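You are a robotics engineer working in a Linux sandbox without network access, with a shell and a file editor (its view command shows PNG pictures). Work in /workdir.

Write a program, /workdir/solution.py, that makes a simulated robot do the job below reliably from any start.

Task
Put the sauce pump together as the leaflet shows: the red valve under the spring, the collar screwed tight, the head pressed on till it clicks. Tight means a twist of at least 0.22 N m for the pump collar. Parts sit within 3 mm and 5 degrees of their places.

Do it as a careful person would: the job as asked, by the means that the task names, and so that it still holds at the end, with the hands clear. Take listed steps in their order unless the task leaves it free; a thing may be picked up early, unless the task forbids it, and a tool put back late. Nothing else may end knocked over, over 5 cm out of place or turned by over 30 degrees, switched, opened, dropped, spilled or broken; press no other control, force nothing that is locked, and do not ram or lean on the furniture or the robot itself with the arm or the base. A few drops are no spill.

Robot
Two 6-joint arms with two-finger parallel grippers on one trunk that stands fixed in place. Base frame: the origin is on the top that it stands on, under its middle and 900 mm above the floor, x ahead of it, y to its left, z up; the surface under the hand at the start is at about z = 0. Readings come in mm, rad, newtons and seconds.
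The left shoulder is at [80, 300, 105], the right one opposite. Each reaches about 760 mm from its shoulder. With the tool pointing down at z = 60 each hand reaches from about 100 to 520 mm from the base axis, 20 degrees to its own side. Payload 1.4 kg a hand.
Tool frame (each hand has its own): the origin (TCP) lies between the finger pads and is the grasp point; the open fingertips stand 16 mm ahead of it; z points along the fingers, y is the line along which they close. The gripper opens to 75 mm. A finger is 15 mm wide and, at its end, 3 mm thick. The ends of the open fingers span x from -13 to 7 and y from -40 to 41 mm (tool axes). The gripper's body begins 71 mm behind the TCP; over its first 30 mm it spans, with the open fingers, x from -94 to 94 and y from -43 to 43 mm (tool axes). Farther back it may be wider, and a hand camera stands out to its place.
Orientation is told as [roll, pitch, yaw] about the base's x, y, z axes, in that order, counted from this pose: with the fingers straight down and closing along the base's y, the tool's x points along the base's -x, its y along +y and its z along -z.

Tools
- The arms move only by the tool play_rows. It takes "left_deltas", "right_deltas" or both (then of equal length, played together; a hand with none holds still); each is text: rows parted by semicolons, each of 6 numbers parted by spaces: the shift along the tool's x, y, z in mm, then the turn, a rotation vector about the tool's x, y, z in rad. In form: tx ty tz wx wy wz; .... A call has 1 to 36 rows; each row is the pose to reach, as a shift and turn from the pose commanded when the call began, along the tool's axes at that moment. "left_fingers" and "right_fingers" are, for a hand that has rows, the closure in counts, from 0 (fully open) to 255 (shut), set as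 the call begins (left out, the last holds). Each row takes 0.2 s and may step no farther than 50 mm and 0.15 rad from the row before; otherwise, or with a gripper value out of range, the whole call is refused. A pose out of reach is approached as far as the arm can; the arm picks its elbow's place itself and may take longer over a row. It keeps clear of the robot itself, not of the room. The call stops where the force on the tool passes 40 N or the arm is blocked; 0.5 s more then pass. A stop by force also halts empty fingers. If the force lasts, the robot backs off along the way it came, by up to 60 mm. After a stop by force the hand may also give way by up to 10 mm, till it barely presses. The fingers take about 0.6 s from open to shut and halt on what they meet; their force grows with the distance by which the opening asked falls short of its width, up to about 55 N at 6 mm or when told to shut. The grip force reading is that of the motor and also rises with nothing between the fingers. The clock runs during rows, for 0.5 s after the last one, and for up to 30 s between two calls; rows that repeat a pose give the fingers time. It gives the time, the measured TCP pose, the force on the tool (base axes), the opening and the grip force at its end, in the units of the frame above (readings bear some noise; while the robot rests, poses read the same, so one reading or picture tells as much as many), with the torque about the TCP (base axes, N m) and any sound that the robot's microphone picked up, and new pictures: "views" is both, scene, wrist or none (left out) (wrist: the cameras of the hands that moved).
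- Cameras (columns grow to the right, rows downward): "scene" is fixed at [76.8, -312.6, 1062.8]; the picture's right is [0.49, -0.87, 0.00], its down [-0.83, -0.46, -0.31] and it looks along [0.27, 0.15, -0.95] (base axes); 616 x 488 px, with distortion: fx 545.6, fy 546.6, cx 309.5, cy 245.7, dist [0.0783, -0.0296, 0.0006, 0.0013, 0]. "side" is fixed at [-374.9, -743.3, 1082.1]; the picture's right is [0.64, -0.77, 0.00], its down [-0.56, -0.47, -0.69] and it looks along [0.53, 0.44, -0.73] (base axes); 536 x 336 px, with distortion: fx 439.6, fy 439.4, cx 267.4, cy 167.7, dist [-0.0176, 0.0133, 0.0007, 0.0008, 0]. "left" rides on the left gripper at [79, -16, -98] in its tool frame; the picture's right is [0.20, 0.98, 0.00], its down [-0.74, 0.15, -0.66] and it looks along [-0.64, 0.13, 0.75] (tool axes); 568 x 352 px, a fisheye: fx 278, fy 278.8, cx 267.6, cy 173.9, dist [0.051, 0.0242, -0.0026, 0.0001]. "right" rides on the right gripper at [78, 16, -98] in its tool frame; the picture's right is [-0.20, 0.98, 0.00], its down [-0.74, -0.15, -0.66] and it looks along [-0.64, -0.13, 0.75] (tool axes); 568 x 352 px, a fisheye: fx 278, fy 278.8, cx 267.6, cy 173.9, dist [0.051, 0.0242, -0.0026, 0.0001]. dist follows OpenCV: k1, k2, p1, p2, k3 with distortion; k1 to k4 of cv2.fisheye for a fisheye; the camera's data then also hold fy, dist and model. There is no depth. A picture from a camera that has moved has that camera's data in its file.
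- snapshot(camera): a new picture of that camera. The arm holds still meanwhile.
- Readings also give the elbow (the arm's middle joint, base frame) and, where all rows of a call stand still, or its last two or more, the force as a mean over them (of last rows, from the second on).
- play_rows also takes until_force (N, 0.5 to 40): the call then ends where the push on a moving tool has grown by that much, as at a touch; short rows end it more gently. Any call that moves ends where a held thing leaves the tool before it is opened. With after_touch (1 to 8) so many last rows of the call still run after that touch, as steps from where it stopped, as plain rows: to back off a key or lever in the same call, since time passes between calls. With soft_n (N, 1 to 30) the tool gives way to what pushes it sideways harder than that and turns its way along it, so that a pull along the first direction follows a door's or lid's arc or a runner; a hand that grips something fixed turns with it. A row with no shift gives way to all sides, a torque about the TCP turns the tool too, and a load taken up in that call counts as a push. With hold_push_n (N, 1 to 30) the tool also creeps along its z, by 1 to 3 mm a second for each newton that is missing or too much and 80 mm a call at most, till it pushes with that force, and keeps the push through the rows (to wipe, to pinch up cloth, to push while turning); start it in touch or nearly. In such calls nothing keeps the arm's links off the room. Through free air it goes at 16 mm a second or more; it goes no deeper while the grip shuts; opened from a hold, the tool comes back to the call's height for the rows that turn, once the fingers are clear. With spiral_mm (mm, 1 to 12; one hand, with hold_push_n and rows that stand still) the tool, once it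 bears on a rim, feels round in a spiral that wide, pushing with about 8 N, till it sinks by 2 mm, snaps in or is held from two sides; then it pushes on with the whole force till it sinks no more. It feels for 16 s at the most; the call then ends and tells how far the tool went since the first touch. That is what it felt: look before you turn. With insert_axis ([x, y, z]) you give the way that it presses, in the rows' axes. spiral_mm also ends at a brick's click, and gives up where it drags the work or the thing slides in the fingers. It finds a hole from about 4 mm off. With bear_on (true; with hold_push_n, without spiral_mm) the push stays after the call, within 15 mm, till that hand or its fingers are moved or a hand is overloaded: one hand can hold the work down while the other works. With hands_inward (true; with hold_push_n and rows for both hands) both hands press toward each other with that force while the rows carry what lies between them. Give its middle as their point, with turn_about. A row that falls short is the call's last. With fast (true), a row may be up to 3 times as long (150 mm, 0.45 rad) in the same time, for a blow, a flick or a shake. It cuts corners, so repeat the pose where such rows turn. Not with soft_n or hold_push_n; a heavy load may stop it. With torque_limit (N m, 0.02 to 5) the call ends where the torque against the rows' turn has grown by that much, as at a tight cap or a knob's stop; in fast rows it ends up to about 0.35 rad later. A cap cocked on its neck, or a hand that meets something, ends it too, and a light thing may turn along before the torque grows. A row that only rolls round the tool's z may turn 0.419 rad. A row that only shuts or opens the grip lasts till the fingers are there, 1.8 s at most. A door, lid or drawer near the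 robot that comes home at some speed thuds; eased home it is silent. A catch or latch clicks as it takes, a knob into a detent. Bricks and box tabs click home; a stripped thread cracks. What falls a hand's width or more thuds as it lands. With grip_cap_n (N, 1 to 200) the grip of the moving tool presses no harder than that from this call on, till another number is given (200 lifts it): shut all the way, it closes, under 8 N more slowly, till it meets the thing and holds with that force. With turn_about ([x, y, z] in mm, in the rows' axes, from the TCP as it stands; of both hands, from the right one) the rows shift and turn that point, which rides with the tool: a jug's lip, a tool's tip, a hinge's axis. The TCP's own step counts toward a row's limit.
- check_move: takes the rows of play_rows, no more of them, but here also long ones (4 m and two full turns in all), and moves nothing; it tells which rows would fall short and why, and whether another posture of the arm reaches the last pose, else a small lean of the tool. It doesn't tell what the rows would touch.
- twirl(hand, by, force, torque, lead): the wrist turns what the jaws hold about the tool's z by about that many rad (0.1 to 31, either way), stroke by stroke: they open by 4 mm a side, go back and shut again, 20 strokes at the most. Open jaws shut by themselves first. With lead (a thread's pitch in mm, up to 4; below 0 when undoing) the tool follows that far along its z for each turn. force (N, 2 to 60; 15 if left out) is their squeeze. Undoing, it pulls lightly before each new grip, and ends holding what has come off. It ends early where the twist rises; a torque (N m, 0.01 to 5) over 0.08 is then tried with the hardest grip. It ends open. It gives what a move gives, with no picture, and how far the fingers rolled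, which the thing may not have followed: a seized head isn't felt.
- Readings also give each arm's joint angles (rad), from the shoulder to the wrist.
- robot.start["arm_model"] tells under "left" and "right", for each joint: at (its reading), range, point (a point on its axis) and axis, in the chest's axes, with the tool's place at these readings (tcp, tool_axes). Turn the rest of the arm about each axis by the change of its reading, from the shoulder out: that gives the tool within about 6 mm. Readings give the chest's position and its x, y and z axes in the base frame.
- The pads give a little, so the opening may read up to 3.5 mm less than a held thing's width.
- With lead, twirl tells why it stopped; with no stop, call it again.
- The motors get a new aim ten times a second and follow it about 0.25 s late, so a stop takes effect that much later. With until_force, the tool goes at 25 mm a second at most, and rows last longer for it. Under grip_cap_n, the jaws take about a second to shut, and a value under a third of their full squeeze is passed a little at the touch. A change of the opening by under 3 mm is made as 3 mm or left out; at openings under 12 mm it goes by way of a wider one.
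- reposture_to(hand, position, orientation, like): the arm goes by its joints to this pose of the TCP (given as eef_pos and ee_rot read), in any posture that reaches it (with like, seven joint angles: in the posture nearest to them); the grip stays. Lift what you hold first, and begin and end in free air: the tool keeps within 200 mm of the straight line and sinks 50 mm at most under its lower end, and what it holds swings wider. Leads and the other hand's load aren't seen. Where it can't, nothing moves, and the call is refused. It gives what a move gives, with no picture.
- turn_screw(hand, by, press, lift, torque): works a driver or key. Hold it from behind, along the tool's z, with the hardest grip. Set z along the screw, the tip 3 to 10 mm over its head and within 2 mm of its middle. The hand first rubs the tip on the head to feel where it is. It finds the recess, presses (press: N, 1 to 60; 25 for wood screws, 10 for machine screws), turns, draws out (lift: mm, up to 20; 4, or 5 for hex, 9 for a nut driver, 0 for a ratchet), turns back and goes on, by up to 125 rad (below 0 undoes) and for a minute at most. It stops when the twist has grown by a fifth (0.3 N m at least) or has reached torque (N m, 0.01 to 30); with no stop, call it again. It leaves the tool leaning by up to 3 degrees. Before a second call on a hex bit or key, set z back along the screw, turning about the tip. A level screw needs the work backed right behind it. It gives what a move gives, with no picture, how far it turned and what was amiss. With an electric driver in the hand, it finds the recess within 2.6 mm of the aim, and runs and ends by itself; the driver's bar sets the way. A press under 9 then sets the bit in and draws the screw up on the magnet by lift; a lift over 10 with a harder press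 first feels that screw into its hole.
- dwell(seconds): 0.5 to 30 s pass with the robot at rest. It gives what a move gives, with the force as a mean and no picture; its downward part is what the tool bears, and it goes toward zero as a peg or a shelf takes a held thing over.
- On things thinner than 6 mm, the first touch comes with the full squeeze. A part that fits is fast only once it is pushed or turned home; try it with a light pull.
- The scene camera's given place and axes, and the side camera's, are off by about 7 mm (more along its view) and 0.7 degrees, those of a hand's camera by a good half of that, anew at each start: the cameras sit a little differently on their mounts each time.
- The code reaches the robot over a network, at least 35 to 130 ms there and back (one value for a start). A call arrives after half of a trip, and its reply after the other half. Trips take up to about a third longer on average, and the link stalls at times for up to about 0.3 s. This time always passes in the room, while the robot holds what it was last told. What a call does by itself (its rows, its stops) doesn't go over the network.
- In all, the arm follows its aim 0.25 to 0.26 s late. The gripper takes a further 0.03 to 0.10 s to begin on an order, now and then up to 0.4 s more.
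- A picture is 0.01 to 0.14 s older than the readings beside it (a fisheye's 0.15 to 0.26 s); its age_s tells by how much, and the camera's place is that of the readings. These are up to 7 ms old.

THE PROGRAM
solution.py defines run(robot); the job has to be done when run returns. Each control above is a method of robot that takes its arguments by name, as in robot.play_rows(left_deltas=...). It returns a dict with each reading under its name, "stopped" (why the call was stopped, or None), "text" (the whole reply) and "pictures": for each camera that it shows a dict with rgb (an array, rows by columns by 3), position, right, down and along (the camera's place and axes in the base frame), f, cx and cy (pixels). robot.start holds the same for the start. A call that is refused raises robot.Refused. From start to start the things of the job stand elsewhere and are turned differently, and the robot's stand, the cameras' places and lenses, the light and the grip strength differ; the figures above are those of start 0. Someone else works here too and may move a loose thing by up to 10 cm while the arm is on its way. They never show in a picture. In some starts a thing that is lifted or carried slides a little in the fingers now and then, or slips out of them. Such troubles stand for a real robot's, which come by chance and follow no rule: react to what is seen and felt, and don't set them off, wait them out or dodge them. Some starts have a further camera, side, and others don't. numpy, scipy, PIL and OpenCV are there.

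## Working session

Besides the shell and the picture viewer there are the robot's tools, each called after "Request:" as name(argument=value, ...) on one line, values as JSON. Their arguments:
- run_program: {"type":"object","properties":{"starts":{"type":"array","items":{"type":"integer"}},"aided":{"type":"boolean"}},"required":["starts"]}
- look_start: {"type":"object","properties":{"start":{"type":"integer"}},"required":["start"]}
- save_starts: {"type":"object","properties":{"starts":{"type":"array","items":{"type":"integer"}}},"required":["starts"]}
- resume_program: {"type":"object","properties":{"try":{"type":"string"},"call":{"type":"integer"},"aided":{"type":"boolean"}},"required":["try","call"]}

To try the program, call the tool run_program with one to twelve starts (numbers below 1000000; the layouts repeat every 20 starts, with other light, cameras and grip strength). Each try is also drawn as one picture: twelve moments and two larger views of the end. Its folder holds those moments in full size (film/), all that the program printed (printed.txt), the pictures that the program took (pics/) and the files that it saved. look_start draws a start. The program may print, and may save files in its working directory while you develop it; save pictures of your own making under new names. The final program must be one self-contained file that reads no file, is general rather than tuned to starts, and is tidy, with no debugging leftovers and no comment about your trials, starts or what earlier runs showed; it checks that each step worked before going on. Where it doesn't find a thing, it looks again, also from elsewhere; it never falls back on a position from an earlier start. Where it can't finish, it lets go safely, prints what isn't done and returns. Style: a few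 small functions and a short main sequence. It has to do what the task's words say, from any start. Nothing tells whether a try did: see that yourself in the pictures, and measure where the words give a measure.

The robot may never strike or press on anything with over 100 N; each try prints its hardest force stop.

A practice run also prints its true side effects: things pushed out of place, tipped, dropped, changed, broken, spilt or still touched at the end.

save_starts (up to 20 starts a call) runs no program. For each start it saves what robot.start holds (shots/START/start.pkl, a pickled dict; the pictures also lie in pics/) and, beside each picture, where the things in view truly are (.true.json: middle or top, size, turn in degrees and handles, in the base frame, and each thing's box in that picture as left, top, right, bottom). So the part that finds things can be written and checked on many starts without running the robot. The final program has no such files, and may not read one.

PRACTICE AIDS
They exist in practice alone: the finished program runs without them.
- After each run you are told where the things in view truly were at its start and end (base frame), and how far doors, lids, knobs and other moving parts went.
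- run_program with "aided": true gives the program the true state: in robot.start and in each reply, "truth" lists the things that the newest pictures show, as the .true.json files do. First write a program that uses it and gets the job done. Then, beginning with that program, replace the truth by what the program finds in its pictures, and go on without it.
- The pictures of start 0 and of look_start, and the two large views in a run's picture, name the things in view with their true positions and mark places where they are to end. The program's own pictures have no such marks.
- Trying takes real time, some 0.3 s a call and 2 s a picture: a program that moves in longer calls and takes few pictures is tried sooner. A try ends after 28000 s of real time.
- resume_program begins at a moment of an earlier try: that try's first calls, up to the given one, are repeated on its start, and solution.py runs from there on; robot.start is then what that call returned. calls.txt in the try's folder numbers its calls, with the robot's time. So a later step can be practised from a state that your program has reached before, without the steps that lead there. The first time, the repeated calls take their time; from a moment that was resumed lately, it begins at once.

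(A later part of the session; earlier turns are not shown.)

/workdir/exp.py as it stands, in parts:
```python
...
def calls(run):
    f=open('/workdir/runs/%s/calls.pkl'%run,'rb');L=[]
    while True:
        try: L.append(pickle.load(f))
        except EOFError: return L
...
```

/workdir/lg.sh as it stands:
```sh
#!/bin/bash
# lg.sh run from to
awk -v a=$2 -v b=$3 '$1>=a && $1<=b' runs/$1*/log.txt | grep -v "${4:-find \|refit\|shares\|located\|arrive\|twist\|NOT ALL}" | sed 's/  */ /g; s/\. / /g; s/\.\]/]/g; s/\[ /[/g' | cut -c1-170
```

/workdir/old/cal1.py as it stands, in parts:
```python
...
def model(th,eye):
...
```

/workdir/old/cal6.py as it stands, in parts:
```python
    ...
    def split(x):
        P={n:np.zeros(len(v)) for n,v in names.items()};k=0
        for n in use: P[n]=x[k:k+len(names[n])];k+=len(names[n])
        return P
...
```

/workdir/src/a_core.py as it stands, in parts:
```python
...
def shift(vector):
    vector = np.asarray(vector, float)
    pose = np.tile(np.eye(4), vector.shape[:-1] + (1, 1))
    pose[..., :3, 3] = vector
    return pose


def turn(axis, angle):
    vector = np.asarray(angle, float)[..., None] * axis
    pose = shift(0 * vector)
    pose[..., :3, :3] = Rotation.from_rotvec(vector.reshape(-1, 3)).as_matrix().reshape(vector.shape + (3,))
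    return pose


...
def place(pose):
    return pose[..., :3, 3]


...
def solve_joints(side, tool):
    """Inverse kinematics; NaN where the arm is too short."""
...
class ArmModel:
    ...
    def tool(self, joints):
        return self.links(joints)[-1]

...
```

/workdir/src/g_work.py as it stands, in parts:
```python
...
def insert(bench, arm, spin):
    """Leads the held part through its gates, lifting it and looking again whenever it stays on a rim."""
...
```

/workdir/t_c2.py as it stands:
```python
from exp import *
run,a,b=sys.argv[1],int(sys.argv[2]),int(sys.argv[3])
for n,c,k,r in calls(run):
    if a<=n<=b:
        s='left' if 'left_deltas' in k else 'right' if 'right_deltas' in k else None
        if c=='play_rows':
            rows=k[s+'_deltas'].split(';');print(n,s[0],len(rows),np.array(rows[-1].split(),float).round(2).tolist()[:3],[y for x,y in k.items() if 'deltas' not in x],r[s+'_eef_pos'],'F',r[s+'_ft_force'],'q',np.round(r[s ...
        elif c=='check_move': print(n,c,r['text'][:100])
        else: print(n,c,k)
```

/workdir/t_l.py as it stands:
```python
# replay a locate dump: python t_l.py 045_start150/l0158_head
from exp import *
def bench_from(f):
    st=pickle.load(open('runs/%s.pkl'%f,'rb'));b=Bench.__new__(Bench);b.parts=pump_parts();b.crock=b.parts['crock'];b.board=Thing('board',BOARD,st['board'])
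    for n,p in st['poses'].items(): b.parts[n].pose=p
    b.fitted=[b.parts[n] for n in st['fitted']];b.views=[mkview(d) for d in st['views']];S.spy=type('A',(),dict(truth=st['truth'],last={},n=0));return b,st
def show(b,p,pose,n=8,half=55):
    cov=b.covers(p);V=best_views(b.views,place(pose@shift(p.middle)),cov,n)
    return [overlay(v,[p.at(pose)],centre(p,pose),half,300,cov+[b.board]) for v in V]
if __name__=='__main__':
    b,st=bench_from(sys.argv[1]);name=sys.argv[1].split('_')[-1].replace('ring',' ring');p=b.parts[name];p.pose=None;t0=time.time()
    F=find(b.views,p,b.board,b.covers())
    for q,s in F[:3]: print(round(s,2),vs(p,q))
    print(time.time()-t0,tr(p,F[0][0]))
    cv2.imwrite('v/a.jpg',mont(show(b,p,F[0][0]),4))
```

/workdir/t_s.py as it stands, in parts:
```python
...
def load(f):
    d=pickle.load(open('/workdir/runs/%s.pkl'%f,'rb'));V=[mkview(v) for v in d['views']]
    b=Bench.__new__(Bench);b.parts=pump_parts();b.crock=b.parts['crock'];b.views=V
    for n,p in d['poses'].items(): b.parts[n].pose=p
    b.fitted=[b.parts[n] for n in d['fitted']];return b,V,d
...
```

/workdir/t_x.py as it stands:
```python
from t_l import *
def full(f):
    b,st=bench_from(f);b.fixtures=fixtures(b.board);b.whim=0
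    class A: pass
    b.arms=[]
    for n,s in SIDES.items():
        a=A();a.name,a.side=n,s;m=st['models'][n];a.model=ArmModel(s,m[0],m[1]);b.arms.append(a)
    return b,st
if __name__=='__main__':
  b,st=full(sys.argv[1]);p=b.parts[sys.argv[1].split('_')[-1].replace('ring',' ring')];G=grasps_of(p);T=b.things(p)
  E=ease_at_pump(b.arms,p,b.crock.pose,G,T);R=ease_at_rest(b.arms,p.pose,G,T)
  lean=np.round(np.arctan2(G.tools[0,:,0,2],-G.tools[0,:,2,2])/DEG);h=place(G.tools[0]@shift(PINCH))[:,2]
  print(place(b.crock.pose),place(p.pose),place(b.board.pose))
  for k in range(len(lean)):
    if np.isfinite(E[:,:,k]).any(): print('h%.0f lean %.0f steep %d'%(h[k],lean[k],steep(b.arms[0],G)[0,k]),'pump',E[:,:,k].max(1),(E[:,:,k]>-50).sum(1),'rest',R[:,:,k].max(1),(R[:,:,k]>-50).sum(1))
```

View /workdir/v/a.jpg

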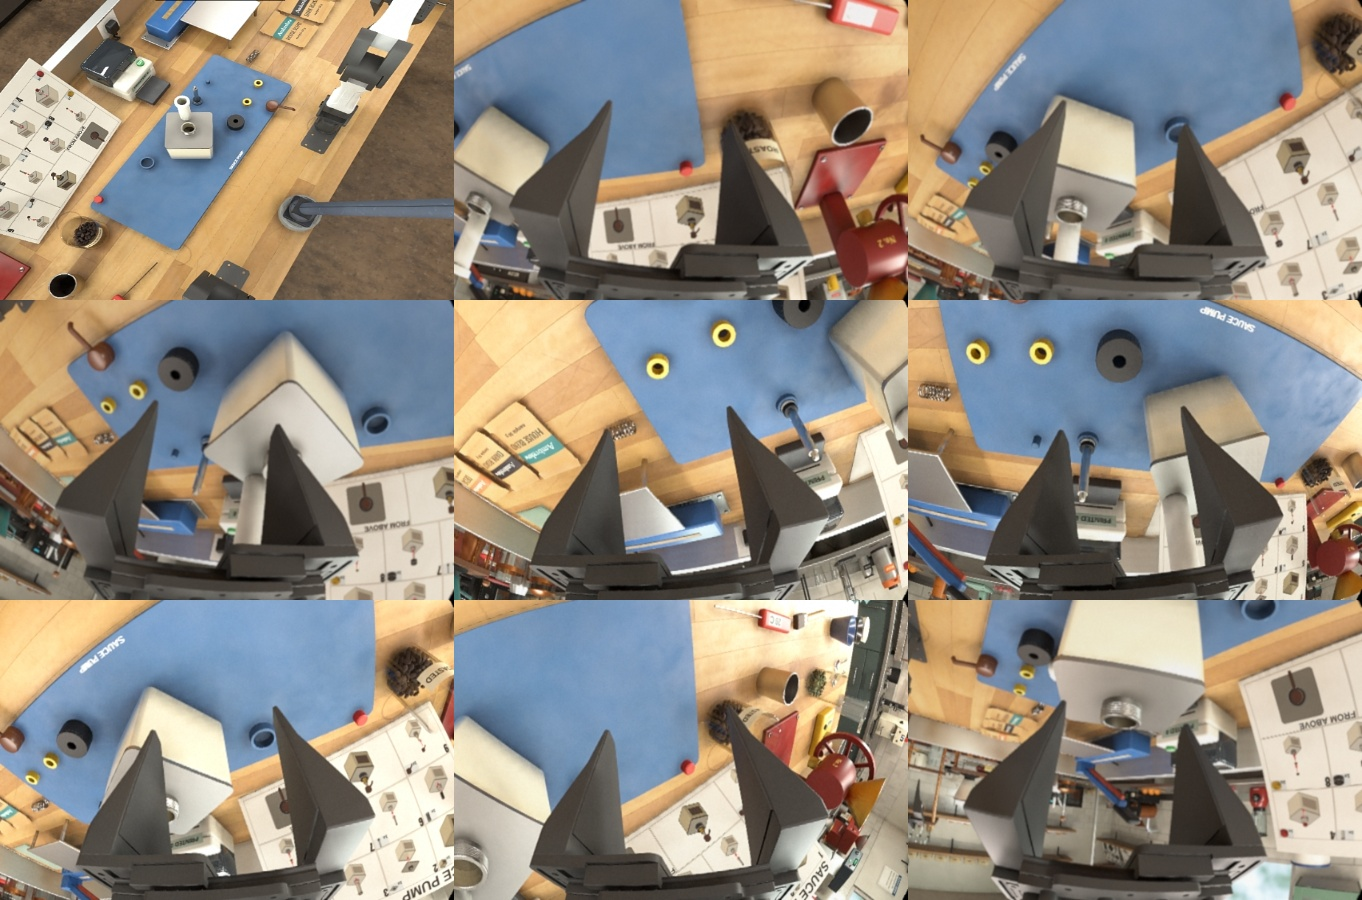

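```bash
cd /workdir; for d in runs/03[5-9]_* runs/04[0-6]_*; do [ -f $d/log.txt ] && { n=$(grep -c "MOUNT" $d/log.txt); s=$(grep "slipped out" $d/log.txt | grep TROUBLE | awk '{printf "%s ", $4}'); m=$(grep "is not where it was" $d/log.txt | grep TROUBLE | awk '{printf "%s ", $4}'); echo -n "${d:5:3}/${d:14} $n [$s] ($m); "; }; done; echo; ./lg.sh 046_start175 155 420 'find \|refit\|shares\|arrive\|twist\|sight\|watch\|wiggle' | head -50 | cut -c1-130
```

```text
035/66 3 [] (); 035/78 3 [] (); 035/79 0 [] (); 037/66 3 [] (); 037/78 2 [] (); 037/79 2 [] (); 038/66 3 [] (); 038/78 3 [] (); 038/79 6 [] (barrel ); 038/86 6 [] (lid barrel ); 038/98 1 [lid ] (); 038/99 6 [] (barrel ); 039/100 1 [] (); 039/101 6 [] (pump pump ); 039/102 2 [] (); 039/103 2 [] (); 039/104 1 [] (); 039/105 6 [] (); 039/106 2 [] (); 039/107 5 [] (); 039/112 1 [] (); 039/113 2 [] (pump pump pump ); 039/118 2 [barrel ] (); 039/119 1 [] (); 041/139 2 [] (); 042/121 1 [] (); 042/123 2 [] (); 042/124 2 [] (); 042/125 0 [] (); 042/126 7 [] (); 042/128 2 [] (); 042/132 0 [] (); 042/133 2 [] (); 042/136 1 [] (); 042/139 9 [] (); 043/126 0 [] (); 044/126 0 [] (); 045/143 9 [] (); 045/144 9 [] (); 045/146 3 [] (); 045/147 9 [] (); 045/148 8 [] (); 045/149 7 [collar ] (); 045/150 0 [] (); 045/152 2 [] (); 045/153 8 [] (); 045/156 9 [] (); 046/160 9 [] (plunger ); 046/161 9 [] (collar collar collar collar ); 046/162 9 [] (valve ); 046/165 6 [] (lid valve ); 046/171 5 [barrel spring ] (); 046/174 9 [] (); 046/175 9 [barrel ] (); 046/177 6 [] (); 046/178 9 [] (); 046/179 4 [] (spring ); 
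 155 lower f7 left 5.1 maxF 11 [-0.8 1.2 -0.4] off [2.6 -2.8]
 161 lower f7 left 5.3 maxF 10 [1.2 -0.6 -1.5] off [1 0.2]
 168 lower f7 left 6.7 maxF 8 [-1.7 1.6 -3.7] off [2.2 -0.6]
 170 ENTER False
 185 lower f7 left 6.3 maxF 12 [1.9 -0.6 3 ] off [0.1 -1.2]
 189 lower f7 left 5.7 maxF 8 [1.1 -0.9 0.3] off [-0.9 -1 ]
 196 lower f7 left 3.5 maxF 12 [1.2 0.8 -2.3] off [0.2 -0.5]
 198 ENTER False
 210 lower f7 left 1.2 maxF 7 [0.1 0.2 -2.3] off [1.7 -1.1]
 212 ENTER True
 219 lower f8 left 13.1 maxF 13 [-0.8 1 -2.4] off [0.4 -1 ]
 225 INSPECT 0.55/0.24 0.57/0.44 [-1.3 2.6 94.6] t1.0 y-90.2 TRUE [1 -1 94] t0 dy0 L [1 -1 94] t0 dy0 crock 63] t0 y-90 err [1.5 1
 225 MOUNT barrel cpu 118 t 516 mem 229
 225 BRING
 225 plan barrel True left score 15.06 lean 25 h 95 end t0 [438 177 61] t0 y90 err [1.2 0.6 0.6] T t0 y75
 230 approach left barrel 0.46 [1.4 0.4 -0.1]
 233 closed 33.80 35.00
 257 lower f9 left 12.6 maxF 11 [0 0 -0.8] off [0.8 -0.4]
 265 lower f9 left 9.3 maxF 13 [0 1.6 -1.8] off [-0.2 0.9]
 267 ENTER True
 274 lower f24 left 83.8 maxF 24 [1.1 -0.9 1.7] off [4.3 -4.2]
 280 INSPECT 0.33/0.51 [-0.2 0.1 113.9] t0.2 y120.5 TRUE [1 -1 114] t1 dy105 L [1 -1 94] t0 dy0 crock 3] t0 y-89 err [2.4 -0.2 0.8
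 280 PRESS
 280 TROUBLE no hand can press on the barrel
 280 FREE_HANDS
 284 SURVEY
 321 LID 0.50/0.42 [-1.2 0.3 94.6] t1.2 y0.1 TRUE [1 -1 94] t0 dy0 stand 2] t0 y-90 err [0.9 -0.4 0.3] T t0 y-89
 321 pump [300 21 63] t0 y-90 err [2.1 -0.7 0.9] T t0 y-89
 321 located barrel [300 21 173] t2 y-90 err [16.3 166.7 145.1] T t88 y-5
 321 PRESS
 321 TROUBLE no hand can press on the barrel
 321 FREE_HANDS
 323 SURVEY
 358 LID 0.51/0.42 [-1.1 0.1 94.9] t1.3 y-0.0 TRUE [1 -1 94] t0 dy0 stand 2] t0 y-89 err [0.7 -0.3 0.3] T t0 y-89
 358 pump [300 22 63] t0 y-89 err [1.8 -0.4 1.1] T t0 y-89
 370 located barrel [283 -148 31] t90 y83 err [-1.2 -1.9 2.6] T t88 y-5
 370 BRING
 370 plan barrel False right score 25.56 lean 115 h 95 end t90 [283 -148 31] t90 y83 err [-1.2 -1.9 2.6] T t88 y-5
 373 approach right barrel 0.63 [0.4 2.5 0.9]
 376 closed 32.90 35.00
 377 SET_DOWN
 389 lower f5 left 8.3 maxF 18 [-2.1 1.8 11.1] off [-0.4 -1.2]
 397 located barrel [244 -246 31] t87 y3 err [-1.9 -0.2 2.8] T t88 y180
 397 BRING
 397 plan barrel True right score 15.69 lean 55 h 95 end t0 [244 -246 31] t87 y3 err [-1.9 -0.2 2.8] T t88 y180
 401 approach right barrel 0.53 [0.8 -1.9 0.3]
 405 closed 32.90 35.00
 408 STOP stopped in row 7 (right hand): the held thing left the tool; the commanded pose is now the measured one
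 408 TROUBLE the barrel slipped out of the fingers
 408 FREE_HANDS
```

```bash
cd /workdir; ./lg.sh 046_start175 240 274 'find \|refit\|shares\|twist' | cut -c1-130; cat > t_c3.py <<'E'
from t_x import *
run,a,b_=sys.argv[1],int(sys.argv[2]),int(sys.argv[3])
f=[f for f in sorted(glob.glob('runs/%s/b*insert.pkl'%run)) if int(f.split('/b')[-1][:4])<=a][-1];b,st=full(f[5:-4]);arm=[x for x in b.arms if st['models'][x.name][4]][0];s=arm.name;hold=st['models'][s][5]
fs=[f for f in sorted(glob.glob('runs/%s/s*.pkl'%run)) if int(f.split('/s')[-1][:4])<=a][-1];d=pickle.load(open(fs,'rb'));hold=d['hold'];crock=d['poses']['crock']
for n,c,k,r in calls(run):
    if a<=n<=b_ and c=='play_rows' and s+'_deltas' in k:
        roll,pitch,h=r[s+'_ee_rot'];q=solve_joints(SIDES[s],shift(r[s+'_eef_pos'])@turn(Z,h)@turn(Y,pitch)@turn(X,roll)@turn(Y,np.pi));T=arm.model.tool(q);C=shift(place(crock))
        print(n,'pinch',place(inv(C)@T@shift(PINCH)).round(1),'foot',place(inv(C)@T@hold).round(1),'tilt',((T@hold)[:2,2]/DEG).round(1),'F',r[s+'_ft_force'],'M',r[s+'_torque'],'y',T[:2,1].round(1) if n==a else '',k.get('soft_n',''))
E
python t_c3.py 046_start175 250 275
```

```text
 240 sight lid 0.37/0.55 at [1.8 -1.6 14.8] t1.1 dp [0.4 1.3 0.2] dt [1.4 -0.6 -0.2] TRUE [-2 0 134] t1 dy104 
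 242 arrive 0 [0.5 -0.4 0 ] F 1
 244 sight lid 0.38/0.52 at [-2.2 -0.5 5.2] t0.5 dp [0.4 0.1 0.2] dt [-1.3 -0.9 -0.4] TRUE [2 -1 124] t1 dy105 
 245 arrive 0 [-0.4 0.2 -0.8] F -0
 247 sight lid 0.38/0.49 at [0.7 0.1 4.4] t0.4 dp [0 -0 0.4] dt [0.3 0.2 -0.2] TRUE [-1 -1 123] t1 dy104 
 248 arrive 7 [0.1 -1 1 ] F 1
 257 lower f9 left 12.6 maxF 11 [0 0 -0.8] off [0.8 -0.4]
 258 wiggle 2.50 [0.2 0.1 -0.7] [-0.3 0.7 -1.2]
 265 lower f9 left 9.3 maxF 13 [0 1.6 -1.8] off [-0.2 0.9]
 267 sight lid 0.35/0.51 at [0.2 0.2 -4.8] t0.3 dp [-0.9 0.5 0.1] dt [0.2 0.3 0.2] TRUE [0 -1 114] t1 dy105 L [1 -1 94] t0 dy0
 267 ENTER True
 274 lower f24 left 83.8 maxF 24 [1.1 -0.9 1.7] off [4.3 -4.2]
250 pinch [ -0.6  -1.7 210.5] foot [ -0.3  -0.9 115.6] tilt [ 0.1 -0.4] F [1.1, -0.1, 2.6] M [0.09, -0.01, -0.02] y [0.7 0.7] 30
251 pinch [ -0.6  -1.2 210.2] foot [ -0.1  -0.9 115.3] tilt [-0.1 -0.2] F [0.3, -0.4, 5.5] M [0.07, 0.04, -0.02] y  30
252 pinch [ -0.6  -1.1 210. ] foot [ -0.1  -0.6 115.1] tilt [-0.1 -0.3] F [-1.0, 0.7, 5.4] M [0.0, -0.02, -0.05] y  30
253 pinch [  0.1  -1.6 209.5] foot [  0.1  -0.5 114.7] tilt [ 0.3 -0.6] F [-1.0, 2.0, 6.8] M [0.04, 0.03, -0.03] y  30
254 pinch [  0.   -1.3 209.2] foot [  0.1  -0.4 114.3] tilt [ 0.2 -0.5] F [0.0, 1.9, 10.6] M [0.01, 0.06, -0.06] y  30
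255 pinch [ -0.2  -1.4 211.5] foot [  0.2  -1.1 116.7] tilt [ 0.  -0.1] F [-0.9, 1.5, -4.3] M [0.03, 0.0, -0.01] y  
256 pinch [ -0.1  -1.1 213. ] foot [  0.4  -1.  118.1] tilt [-0.1  0. ] F [-0.9, 2.5, -2.5] M [0.07, -0.02, 0.01] y  
257 pinch [ -0.3  -1.2 213.3] foot [  0.2  -1.1 118.4] tilt [-0.1 -0. ] F [0.0, 0.0, -0.8] M [0.06, 0.04, 0.03] y  
258 pinch [  0.2  -1.3 212.3] foot [  0.4  -1.2 117.4] tilt [0.1 0. ] F [-0.3, 0.7, -1.2] M [0.05, 0.0, 0.03] y  30
259 pinch [ -0.   -1.2 212.1] foot [  0.2  -1.2 117.3] tilt [0.1 0.1] F [1.6, -0.7, 1.1] M [0.06, 0.0, 0.01] y  30
260 pinch [ -0.2  -1.2 210.6] foot [  0.1  -1.3 115.7] tilt [0.  0.1] F [1.5, -1.0, 3.3] M [0.02, 0.0, -0.01] y  30
261 pinch [  0.1  -0.6 210.1] foot [  0.6  -1.  115.2] tilt [-0.1  0.3] F [0.2, -0.3, 5.7] M [0.09, 0.04, -0.01] y  30
262 pinch [ -0.1  -0.9 209.8] foot [  0.2  -1.  114.9] tilt [0.  0.1] F [1.4, 0.3, 7.4] M [0.05, 0.0, -0.03] y  30
263 pinch [ -0.1  -0.9 209.1] foot [  0.   -0.9 114.3] tilt [0.1 0.1] F [-1.8, 2.4, 7.1] M [0.01, -0.01, -0.05] y  30
264 pinch [ -0.5  -0.7 209. ] foot [ -0.1  -0.9 114.1] tilt [-0.   0.2] F [-0.2, 0.6, 12.5] M [0.04, 0.02, -0.02] y  30
265 pinch [  0.4  -0.5 210.3] foot [  1.   -1.1 115.5] tilt [-0.1  0.4] F [0.0, 1.6, -1.8] M [0.05, 0.0, -0.02] y  
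268 pinch [ -1.4   0.2 209.2] foot [  0.4  -1.4 114.4] tilt [-0.8  1. ] F [-1.0, 0.8, 10.8] M [0.06, 0.11, -0.06] y  
269 pinch [  0.4   0.4 208.6] foot [  1.2  -0.3 113.7] tilt [-0.2  0.5] F [-1.4, 3.3, 11.4] M [-0.05, -0.01, -0.03] y  
270 pinch [  0.2  -0.1 207.2] foot [  0.7  -0.1 112.3] tilt [-0.1  0.1] F [-1.5, 3.3, 19.6] M [-0.06, 0.01, -0.05] y  
271 pinch [  0.1   0.6 204.5] foot [  0.6   0.6 109.7] tilt [-0.1  0.1] F [-1.3, 2.7, 20.8] M [-0.06, 0.06, -0.03] y  
272 pinch [  1.2  -0.3 201.4] foot [  3.   -2.1 106.5] tilt [-0.9  1.1] F [-2.2, 3.6, 24.2] M [-0.04, 0.11, -0.05] y  
273 pinch [  1.8  -1.4 209.1] foot [  5.3  -5.2 114.4] tilt [-1.8  2.3] F [-1.8, 2.7, 7.3] M [0.07, 0.09, -0.05] y  
274 pinch [  1.7  -0.9 210.5] foot [  5.4  -5.2 115.8] tilt [-2.   2.6] F [1.1, -0.9, 1.7] M [0.06, 0.03, 0.01] y  
275 pinch [  2.2  -1.4 211.1] foot [  5.9  -5.9 116.4] tilt [-2.   2.8] F [-1.0, 0.6, -2.2] M [0.05, -0.02, -0.05] y  
```

```bash
cd /workdir; for r in runs/04[56]_*; do echo -n "${r:14}: "; awk '/MOUNT barrel/{f=1} /MOUNT valve/{f=0} f' $r/log.txt | grep "lower f9\|lower f24\|lower f1[135]\|wiggle\|PRESS" | sed 's/.*lower //; s/ \[.*//; s/ *[0-9]* *wiggle.*/w/; s/left //; s/maxF /F/; s/ *[0-9]* *PRESS/P/' | tr '\n' ';'; echo; done
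```

```text
143: f9 -2.4 F5;f24 5.6 F27;P;f24 10.6 F24;
144: f9 -5.5 F6;f24 5.6 F21;P;f24 11.7 F31;
146: f9 -1.3 F4;f24 5.6 F25;P;f24 11.2 F24;
147: f9 -1.8 F7;f24 5.5 F28;P;f24 11.7 F25;
148: f9 0.6 F3;f24 4.2 F26;f9 -1.7 F0;f24 11.4 F24;
149: f9 0.1 F3;f24 5.3 F26;P;f24 11.8 F24;
150: 
152: f9 1.2 F3;f24 5.1 F22;
153: f9 -1.4 F6;f24 5.4 F26;P;f24 9.7 F27;
156: f9 9.5 F10;w;f9 10.2 F12;f24 80.3 F24;P;f24 10.7 F25;
160: f9 -2.5 F9;f24 5.4 F33;P;f24 10.9 F26;
161: f9 10.4 F10;w;f9 9.0 F10;f24 81.5 F26;P;f24 11.0 F25;
162: f9 -0.1 F6;f24 5.4 F25;P;f24 11.6 F27;
165: f9 -0.0 F3;f24 5.6 F24;
171: P;f24 0.5 F2;
174: f9 0.0 F5;f24 4.6 F28;P;f24 10.7 F26;
175: f9 12.6 F11;w;f9 9.3 F13;f24 83.8 F24;P;P;f9 -5.1 F4;f24 2.8 F24;P;f24 11.1 F25;
177: f9 -0.7 F2;f24 3.8 F24;
178: f9 -1.6 F5;f24 4.7 F26;
179: f9 -1.0 F7;f24 5.5 F28;
```

```bash
cd /workdir; ./lg.sh 046_start165 655 860 'find \|refit\|shares\|twist\|arrive\|LID\|pump \|watch' | cut -c1-150 | head -50;  python - <<'E'
from exp import *
for n,c,k,r in calls('046_start165'):
    if 697<=n<=700: print(n,c,str(k)[:150],r.get('right_joint angles'),r.get('left_joint angles'))
E
tail -5 runs/046_start165/calls.txt | cut -c1-200; grep -n -i refus runs/046_start165/calls.txt | cut -c1-1500
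```

```text
 667 lower f33 left 13.5 maxF 36 [-6.2 -2.7 6.7] off [2.6 3.5]
 673 INSPECT 0.22/0.55 0.22/0.54 [-0.2 -0 102.4] t1.8 y-44.8 TRUE [3 0 102] t1 dy135 L [1 0 94] t0 dy0 crock 64] t0 y98 err [2.4 -1 2.3] T t0 y98
 683 MOUNT collar cpu 210 t 1308 mem 361
 683 BRING
 683 plan collar True right score 16.17 lean 45 h 17 end t0 [226 -331 30] t0 y90 err [-3.8 2.1 5.2] T t0 y-103
 687 approach right collar 0.47 [0.5 -3.2 -0.4]
 692 closed 44.50 46.00
 699 TROUBLE play_rows was refused: row 14 steps farther than a row can; nothing moved
 699 FREE_HANDS
 705 SET_DOWN
 721 lower f5 left 3.7 maxF 31 [-4 4.9 12.8] off [-2.6 -2 ]
 723 SURVEY
 758 located collar [225 -335 31] t1 y91 err [-2.1 -0.6 6.1] T t0 y-101
 758 BRING
 758 plan collar True right score 17.50 lean 35 h 21 end t0 [225 -335 31] t1 y91 err [-2.1 -0.6 6.1] T t0 y-101
 762 approach right collar 0.36 [-1.1 -1.4 -1.9]
 766 TROUBLE the fingers did not close on the part as they should
 766 FREE_HANDS
 770 SURVEY
 830 located collar [223 -342 38] t90 y-164 err [-2.5 0.4 3.8] T t90 y-74
 830 BRING
 830 plan collar False right score 31.31 lean 105 h 17 end t90 [223 -342 38] t90 y-164 err [-2.5 0.4 3.8] T t90 y-74
 834 approach right collar 0.40 [1.4 0.5 -1.5]
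 838 closed 45.20 46.00
 839 SET_DOWN
 852 lower f5 left 5.7 maxF 14 [-0.1 0 4.8] off [0.1 -0.3]
697 check_move {'left_deltas': '27.1474 -0.4934 -93.9165 -0.0055 -0.3540 0.0038;-14.2674 7.8393 -83.4959 -0.0320 -0.3873 -0.1522;-75.2363 26.1406 -62.5464 -0.0657 -0 None None
698 play_rows {'left_deltas': '5.0261 -0.1856 -25.4564 -0.0029 -0.0920 0.0035;10.9980 -0.7706 -49.1152 -0.0054 -0.1820 0.0051;19.0720 -1.3991 -72.1404 -0.0078 -0.27 [-0.021, -0.347, 0.0, 1.773, 1.002, 1.21, -0.332] [-0.527, -0.209, 0.0, 1.501, 0.784, 1.086, 0.817]
699 play_rows {'left_deltas': '11.2559 -13.0434 -2.7752 0.0445 0.0255 0.0055;22.5288 -23.8244 -3.5164 0.0832 0.0568 0.0070;44.0698 -38.8545 2.4645 0.1306 0.1321 0.0 [-0.021, -0.346, 0.0, 1.773, 1.002, 1.21, -0.332] [0.812, 0.073, 0.0, 1.798, 0.606, 0.222, 1.323]
700 play_rows {'left_deltas': '-0.0000 0.0000 0.0000 0.0000 -0.0000 0.0000;-0.0000 0.0000 0.0000 0.0000 -0.0000 0.0000'} [-0.021, -0.346, 0.0, 1.773, 1.0, 1.21, -0.332] [0.812, 0.079, 0.0, 1.798, 0.618, 0.218, 1.316]
1042 2095.1 s play_rows
1043 2100.7 s play_rows
1044 2100.8 s snapshot
1045 2101.0 s snapshot
1046 2101.2 s snapshot
```

```bash
cd /workdir; ./lg.sh 046_start177 0 166 'refit\|shares' | cut -c1-130; ./lg.sh 046_start160 270 520 'find \|refit\|shares\|twist\|arrive\|LID\|pump ' | grep -B1 -A2 "lower\|plan" | grep -v "^--\|ENTER" | cut -c1-125 | head -42
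```

```text
 63 find crock [([242.0, 35.0], 0.32), ([589.0, -77.0], 0.17), ([569.0, 385.0], 0.14)]
 72 find crock [([242.0, 36.0], 0.27), ([587.0, -80.0], 0.19), ([516.0, 134.0], 0.14)]
 95 find crock [([242.0, 36.0], 0.3), ([590.0, -78.0], 0.14), ([569.0, 385.0], 0.14)]
 95 located crock [242 36 65] t0 y112 err [1.4 1 2.8] T t0 y-68
 95 find lid [([200.0, 260.0], 0.43), ([567.0, 402.0], 0.18), ([565.0, 235.0], 0.18)]
 95 located lid [197 260 30] t12 y79 err [-1 0.1 6 ] T t12 y80
 95 find barrel [([456.0, 163.0], 0.33), ([521.0, 330.0], 0.27), ([518.0, 80.0], 0.21)]
 109 find barrel [([456.0, 164.0], 0.33), ([521.0, 330.0], 0.27), ([521.0, 176.0], 0.24)]
 109 located barrel [456 164 61] t0 y90 err [1.2 0.8 0.6] T t0 y38
 109 find collar [([258.0, -156.0], 0.35), ([543.0, 137.0], 0.18), ([415.0, 369.0], 0.16)]
 122 find collar [([258.0, -156.0], 0.29), ([543.0, 137.0], 0.18), ([415.0, 369.0], 0.16)]
 147 find collar [([258.0, -156.0], 0.28), ([415.0, 369.0], 0.16), ([515.0, -43.0], 0.15)]
 147 located collar [258 -156 28] t0 y89 err [-0.1 0.5 2.9] T t0 y-178
 147 find head [([324.0, -244.0], 0.37)]
 154 find head [([322.0, -243.0], 0.32)]
 154 located head [345 -250 24] t0 y74 err [-1 1.1 -0.2] T t0 y74
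 154 find first ring [([356.0, -33.0], 0.45), ([423.0, 47.0], 0.43)]
 166 find first ring [([356.0, -33.0], 0.45), ([423.0, 47.0], 0.42)]
 166 located first ring [356 -33 20] t0 y90 err [1 0.7 1.6] T t0 y-73
 166 find second ring [([423.0, 47.0], 0.42)]
 166 located second ring [423 47 18] t0 y90 err [1 0.4 0.1] T t0 y178
 166 find valve [([489.0, 87.0], 0.47)]
 166 located valve [489 87 9] t0 y90 err [-2.3 -0.1 1.4] T t180 y-34
 166 find spring [([241.0, -62.0], 0.44), ([405.0, -88.0], 0.2), ([421.0, 394.0], 0.19)]
 166 located spring [241 -62 37] t0 y90 err [0.7 1.9 2.2] T t0 y-144
 166 label [242 36 65] t0 y-68 err [1.4 1 2.8] T t0 y-68
 166 MOUNT lid cpu 153 t 531 mem 259
 166 BRING
 166 plan lid True left score 14.92 lean 15 h 23 end t0 [197 260 30] t12 y79 err [-1 0.1 6 ] T t12 y80
 273 SET_DOWN
 284 lower f5 left 9.2 maxF 7 [0.3 0.3 4.1] off [-1.8 -0.4]
 300 located spring [304 54 37] t3 y90 err [0.3 -0.1 1.5] T t0 y125
 300 BRING
 300 plan spring True left score 14.21 lean 35 h 42 end t0 [304 54 37] t3 y90 err [0.3 -0.1 1.5] T t0 y125
 307 approach left spring 0.45 [-1.2 2 0.4]
 310 closed 18.90 20.00
 330 sight barrel 0.41/0.44 at [0.1 -0.2 15.8] t1.0 dp [0.1 -0.1 0.2] dt [-0.4 0.2 -0.1] TRUE [-2 0 144] t1 dy-114 
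 341 lower f15 left 12.2 maxF 20 [0.6 0.2 0.7] off [0 -2.4]
 343 sight barrel 0.35/0.42 at [0 1 1.4] t1.1 dp [-0.3 1.3 -0.3] dt [-0.2 -1 0.4] TRUE [-3 1 130] t1 dy-114 L [-1 0 94] t0 dy
 359 lower f29 left 11.4 maxF 29 [0.7 -3.3 1.3] off [3.1 -6.6]
 361 sight barrel 0.33/0.42 at [-3.1 -3.3 0.3] t2.6 dp [-0.6 1.5 -0.7] dt [1 -0 0.4] TRUE [-1 -3 130] t0 dy-112 L [-1 0 94] t
 373 sight barrel 0.31/0.44 at [-0.4 -1.4 4.9] t0.3 dp [0.1 0 -0.5] dt [-0.3 0.4 -0.2] TRUE [0 -1 134] t1 dy-112 
 382 lower f17 left 12.0 maxF 17 [-1.2 2.1 -1.7] off [-2.8 -2.4]
 384 sight barrel 0.32/0.41 at [-4.9 -0.5 1.5] t0.6 dp [0.1 0.4 -0.1] dt [-0.4 -0.8 0.4] TRUE [-4 -5 131] t1 dy-113 L [-1 0 9
 399 sight barrel 0.36/0.42 at [-0 -0.2 5.9] t0.9 dp [0.2 0.4 -0 ] dt [-0.1 -0.1 0 ] TRUE [-1 0 135] t2 dy-111 
 409 lower f19 left 16.2 maxF 19 [0.3 0.7 0.5] off [-0.4 -8.9]
 411 sight barrel 0.39/0.43 at [-8.9 -6.5 7.4] t0.6 dp [0.3 0.1 1.8] dt [0.4 -1 0.6] TRUE [-2 -10 134] t3 dy-111 L [-1 0 94] 
 422 sight barrel 0.37/0.43 at [-0 0.6 6.7] t1.3 dp [0.2 0.5 -0.1] dt [-0 0.2 -0.4] TRUE [-1 1 135] t3 dy-111 
 433 lower f21 left 11.2 maxF 21 [-1.6 2.7 0 ] off [1.7 -1.3]
 435 sight barrel 0.36/0.42 at [-0.2 -2.1 1.7] t0.6 dp [0.1 0.6 0.9] dt [0.4 -0.2 0.4] TRUE [0 -1 129] t5 dy-111 L [-1 -1 94]
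 443 sight barrel 0.36/0.41 at [-0.8 -0.1 2.8] t0.4 dp [0 0.3 -0.2] dt [-0.1 0 0.1] TRUE [-2 -1 131] t5 dy-110 
 455 lower f21 left 12.1 maxF 22 [0.8 0.2 -0.6] off [2.7 -1.9]
 457 sight barrel 0.30/0.42 at [-1.6 -1.9 1.9] t0.3 dp [-0.5 0.7 0.2] dt [1.7 -0.3 0.5] TRUE [-1 -1 130] t5 dy-109 L [0 0 94]
 462 sight barrel 0.37/0.41 at [1.1 -1.3 5.9] t0.3 dp [-0.1 0.3 0.8] dt [-1.2 -0.1 -0.6] TRUE [1 1 134] t5 dy-110 
 474 lower f21 left 11.6 maxF 24 [0.7 -0.2 4.5] off [-0.8 -2.2]
 476 sight barrel 0.34/0.40 at [-0.2 -1.7 1.7] t0.5 dp [-0.3 0.9 -0.2] dt [-1.9 -1.4 -0.2] TRUE [0 -1 129] t6 dy-111 L [0 -1 
 484 sight barrel 0.36/0.40 at [-1 0.7 4.5] t0.2 dp [0.3 0.2 0.4] dt [0.1 0.1 0.1] TRUE [-2 0 133] t6 dy-109 
 496 lower f21 left 10.7 maxF 22 [-1.1 2.5 1 ] off [4.1 -0.9]
 498 sight barrel 0.34/0.41 at [-0.2 -1 0.4] t0.5 dp [-0.1 0.9 -0.1] dt [2.7 0.3 0.2] TRUE [0 0 129] t7 dy-108 L [0 0 94] t0 
 514 lower f29 left 10.7 maxF 33 [-1.9 2.7 1 ] off [1.2 -2.8]
 516 sight barrel 0.29/0.39 0.30/0.39 at [-0.8 -2.9 2.1] t2.3 dp [0.4 -0.4 1.8] dt [0.6 -1.6 0.4] TRUE [0 -1 129] t7 dy-109 L
```

```bash
cd /workdir; python t_c2.py 046_start165 761 767 | cut -c1-140; python t_c2.py 046_start165 688 692 | cut -c1-140;  python t_c2.py 046_start165 714 719 | cut -c1-140; ./lg.sh 046_start165 723 762 'refit\|shares\|twist\|arrive\|LID' | cut -c1-150
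```

```text
761 r 19 [7.57, -17.86, 46.71] [0] [216.0, -298.9, 84.9] F [1.4, 0.9, 0.9] q [0.4, -0.43, 0.0, 2.34, 1.33, 2.18, 1.73] 75.0 
762 snapshot {'camera': 'right'}
763 r 5 [-0.68, -3.32, 44.02] [48] [223.0, -325.4, 51.0] F [-0.5, 1.4, 2.5] q [0.24, -0.46, 0.0, 2.5, 1.07, 2.2, 1.51] 61.0 
764 r 5 [7.56, -0.64, 13.85] [] [222.0, -330.6, 36.7] F [0.7, 0.1, 1.2] q [0.18, -0.44, 0.0, 2.54, 1.0, 2.18, 1.42] 61.0 
765 r 2 [-1.68, 3.27, -1.26] [30] [222.9, -330.7, 36.9] F [-0.8, 0.4, -0.6] q [0.18, -0.43, 0.0, 2.53, 1.0, 2.17, 1.42] 61.0 
766 r 4 [0.0, -0.0, 0.0] [255] [222.9, -330.0, 36.7] F [-0.5, 0.0, 0.1] q [0.18, -0.42, 0.0, 2.53, 1.0, 2.17, 1.42] 25.0 
767 l 2 [0.52, 0.87, -0.37] [] [56.0, 561.2, 242.6] F [-0.1, 0.0, 0.2] q [-1.58, -0.18, 0.0, 1.52, 1.35, 1.58, -0.01] 75.0 
688 r 5 [2.23, 6.35, 41.21] [48] [220.3, -318.9, 44.6] F [0.2, 1.1, 0.8] q [0.42, -0.57, 0.0, 2.62, 1.0, 2.33, 1.41] 61.0 
689 r 5 [0.56, -1.19, 17.49] [] [226.3, -328.7, 30.1] F [-0.3, 0.7, 0.8] q [0.34, -0.55, 0.0, 2.67, 0.86, 2.33, 1.3] 61.0 
690 r 2 [-2.19, -0.5, -2.15] [30] [226.8, -329.4, 33.5] F [0.1, 1.3, 0.0] q [0.34, -0.6, 0.0, 2.68, 0.86, 2.32, 1.3] 61.0 
691 r 2 [1.82, -0.66, -0.03] [30] [225.2, -328.9, 32.6] F [0.5, 0.1, 1.7] q [0.34, -0.61, 0.0, 2.69, 0.86, 2.32, 1.3] 61.0 
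692 r 4 [-0.0, -0.0, 0.0] [255] [225.4, -328.2, 32.0] F [0.9, 0.6, 0.0] q [0.35, -0.61, 0.0, 2.69, 0.86, 2.33, 1.3] 44.5 
714 r 2 [2.29, -0.35, 2.5] [30] [223.8, -329.6, 35.0] F [-0.4, 1.5, 0.8] q [0.35, -0.64, 0.0, 2.69, 0.87, 2.33, 1.3] 44.2 
715 r 2 [2.03, -0.3, 2.23] [30] [222.8, -329.4, 31.9] F [-1.7, 0.5, 4.1] q [0.35, -0.62, 0.0, 2.7, 0.87, 2.33, 1.3] 44.2 
716 r 2 [2.31, -0.33, 2.53] [30] [221.8, -330.1, 30.6] F [-2.8, 4.6, 13.5] q [0.35, -0.61, 0.0, 2.7, 0.86, 2.33, 1.29] 44.2 
717 r 2 [1.4, -0.02, 1.44] [30] [221.8, -330.3, 29.9] F [-6.7, 8.8, 24.6] q [0.35, -0.61, 0.0, 2.7, 0.86, 2.33, 1.29] 44.2 
718 r 2 [1.4, -0.01, 1.43] [30] [220.8, -330.9, 28.5] F [-6.7, 9.5, 27.1] q [0.35, -0.61, 0.0, 2.7, 0.86, 2.33, 1.28] 44.2 
719 r 2 [1.68, -0.26, 1.12] [30] [220.5, -331.5, 28.0] F [-9.6, 15.0, 30.5] q [0.35, -0.61, 0.0, 2.71, 0.85, 2.34, 1.28] 44.2 
 723 SURVEY
 751 find crock [([354.0, -260.0], 0.28), ([566.0, -152.0], 0.16), ([546.0, -342.0], 0.13)]
 758 pump [354 -262 64] t0 y98 err [-0.2 -1.5 2.2] T t0 y98
 758 find collar [([225.0, -334.0], 0.33), ([551.0, -128.0], 0.24), ([557.0, -113.0], 0.21)]
 758 located collar [225 -335 31] t1 y91 err [-2.1 -0.6 6.1] T t0 y-101
 758 BRING
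 758 plan collar True right score 17.50 lean 35 h 21 end t0 [225 -335 31] t1 y91 err [-2.1 -0.6 6.1] T t0 y-101
 762 approach right collar 0.36 [-1.1 -1.4 -1.9]
```

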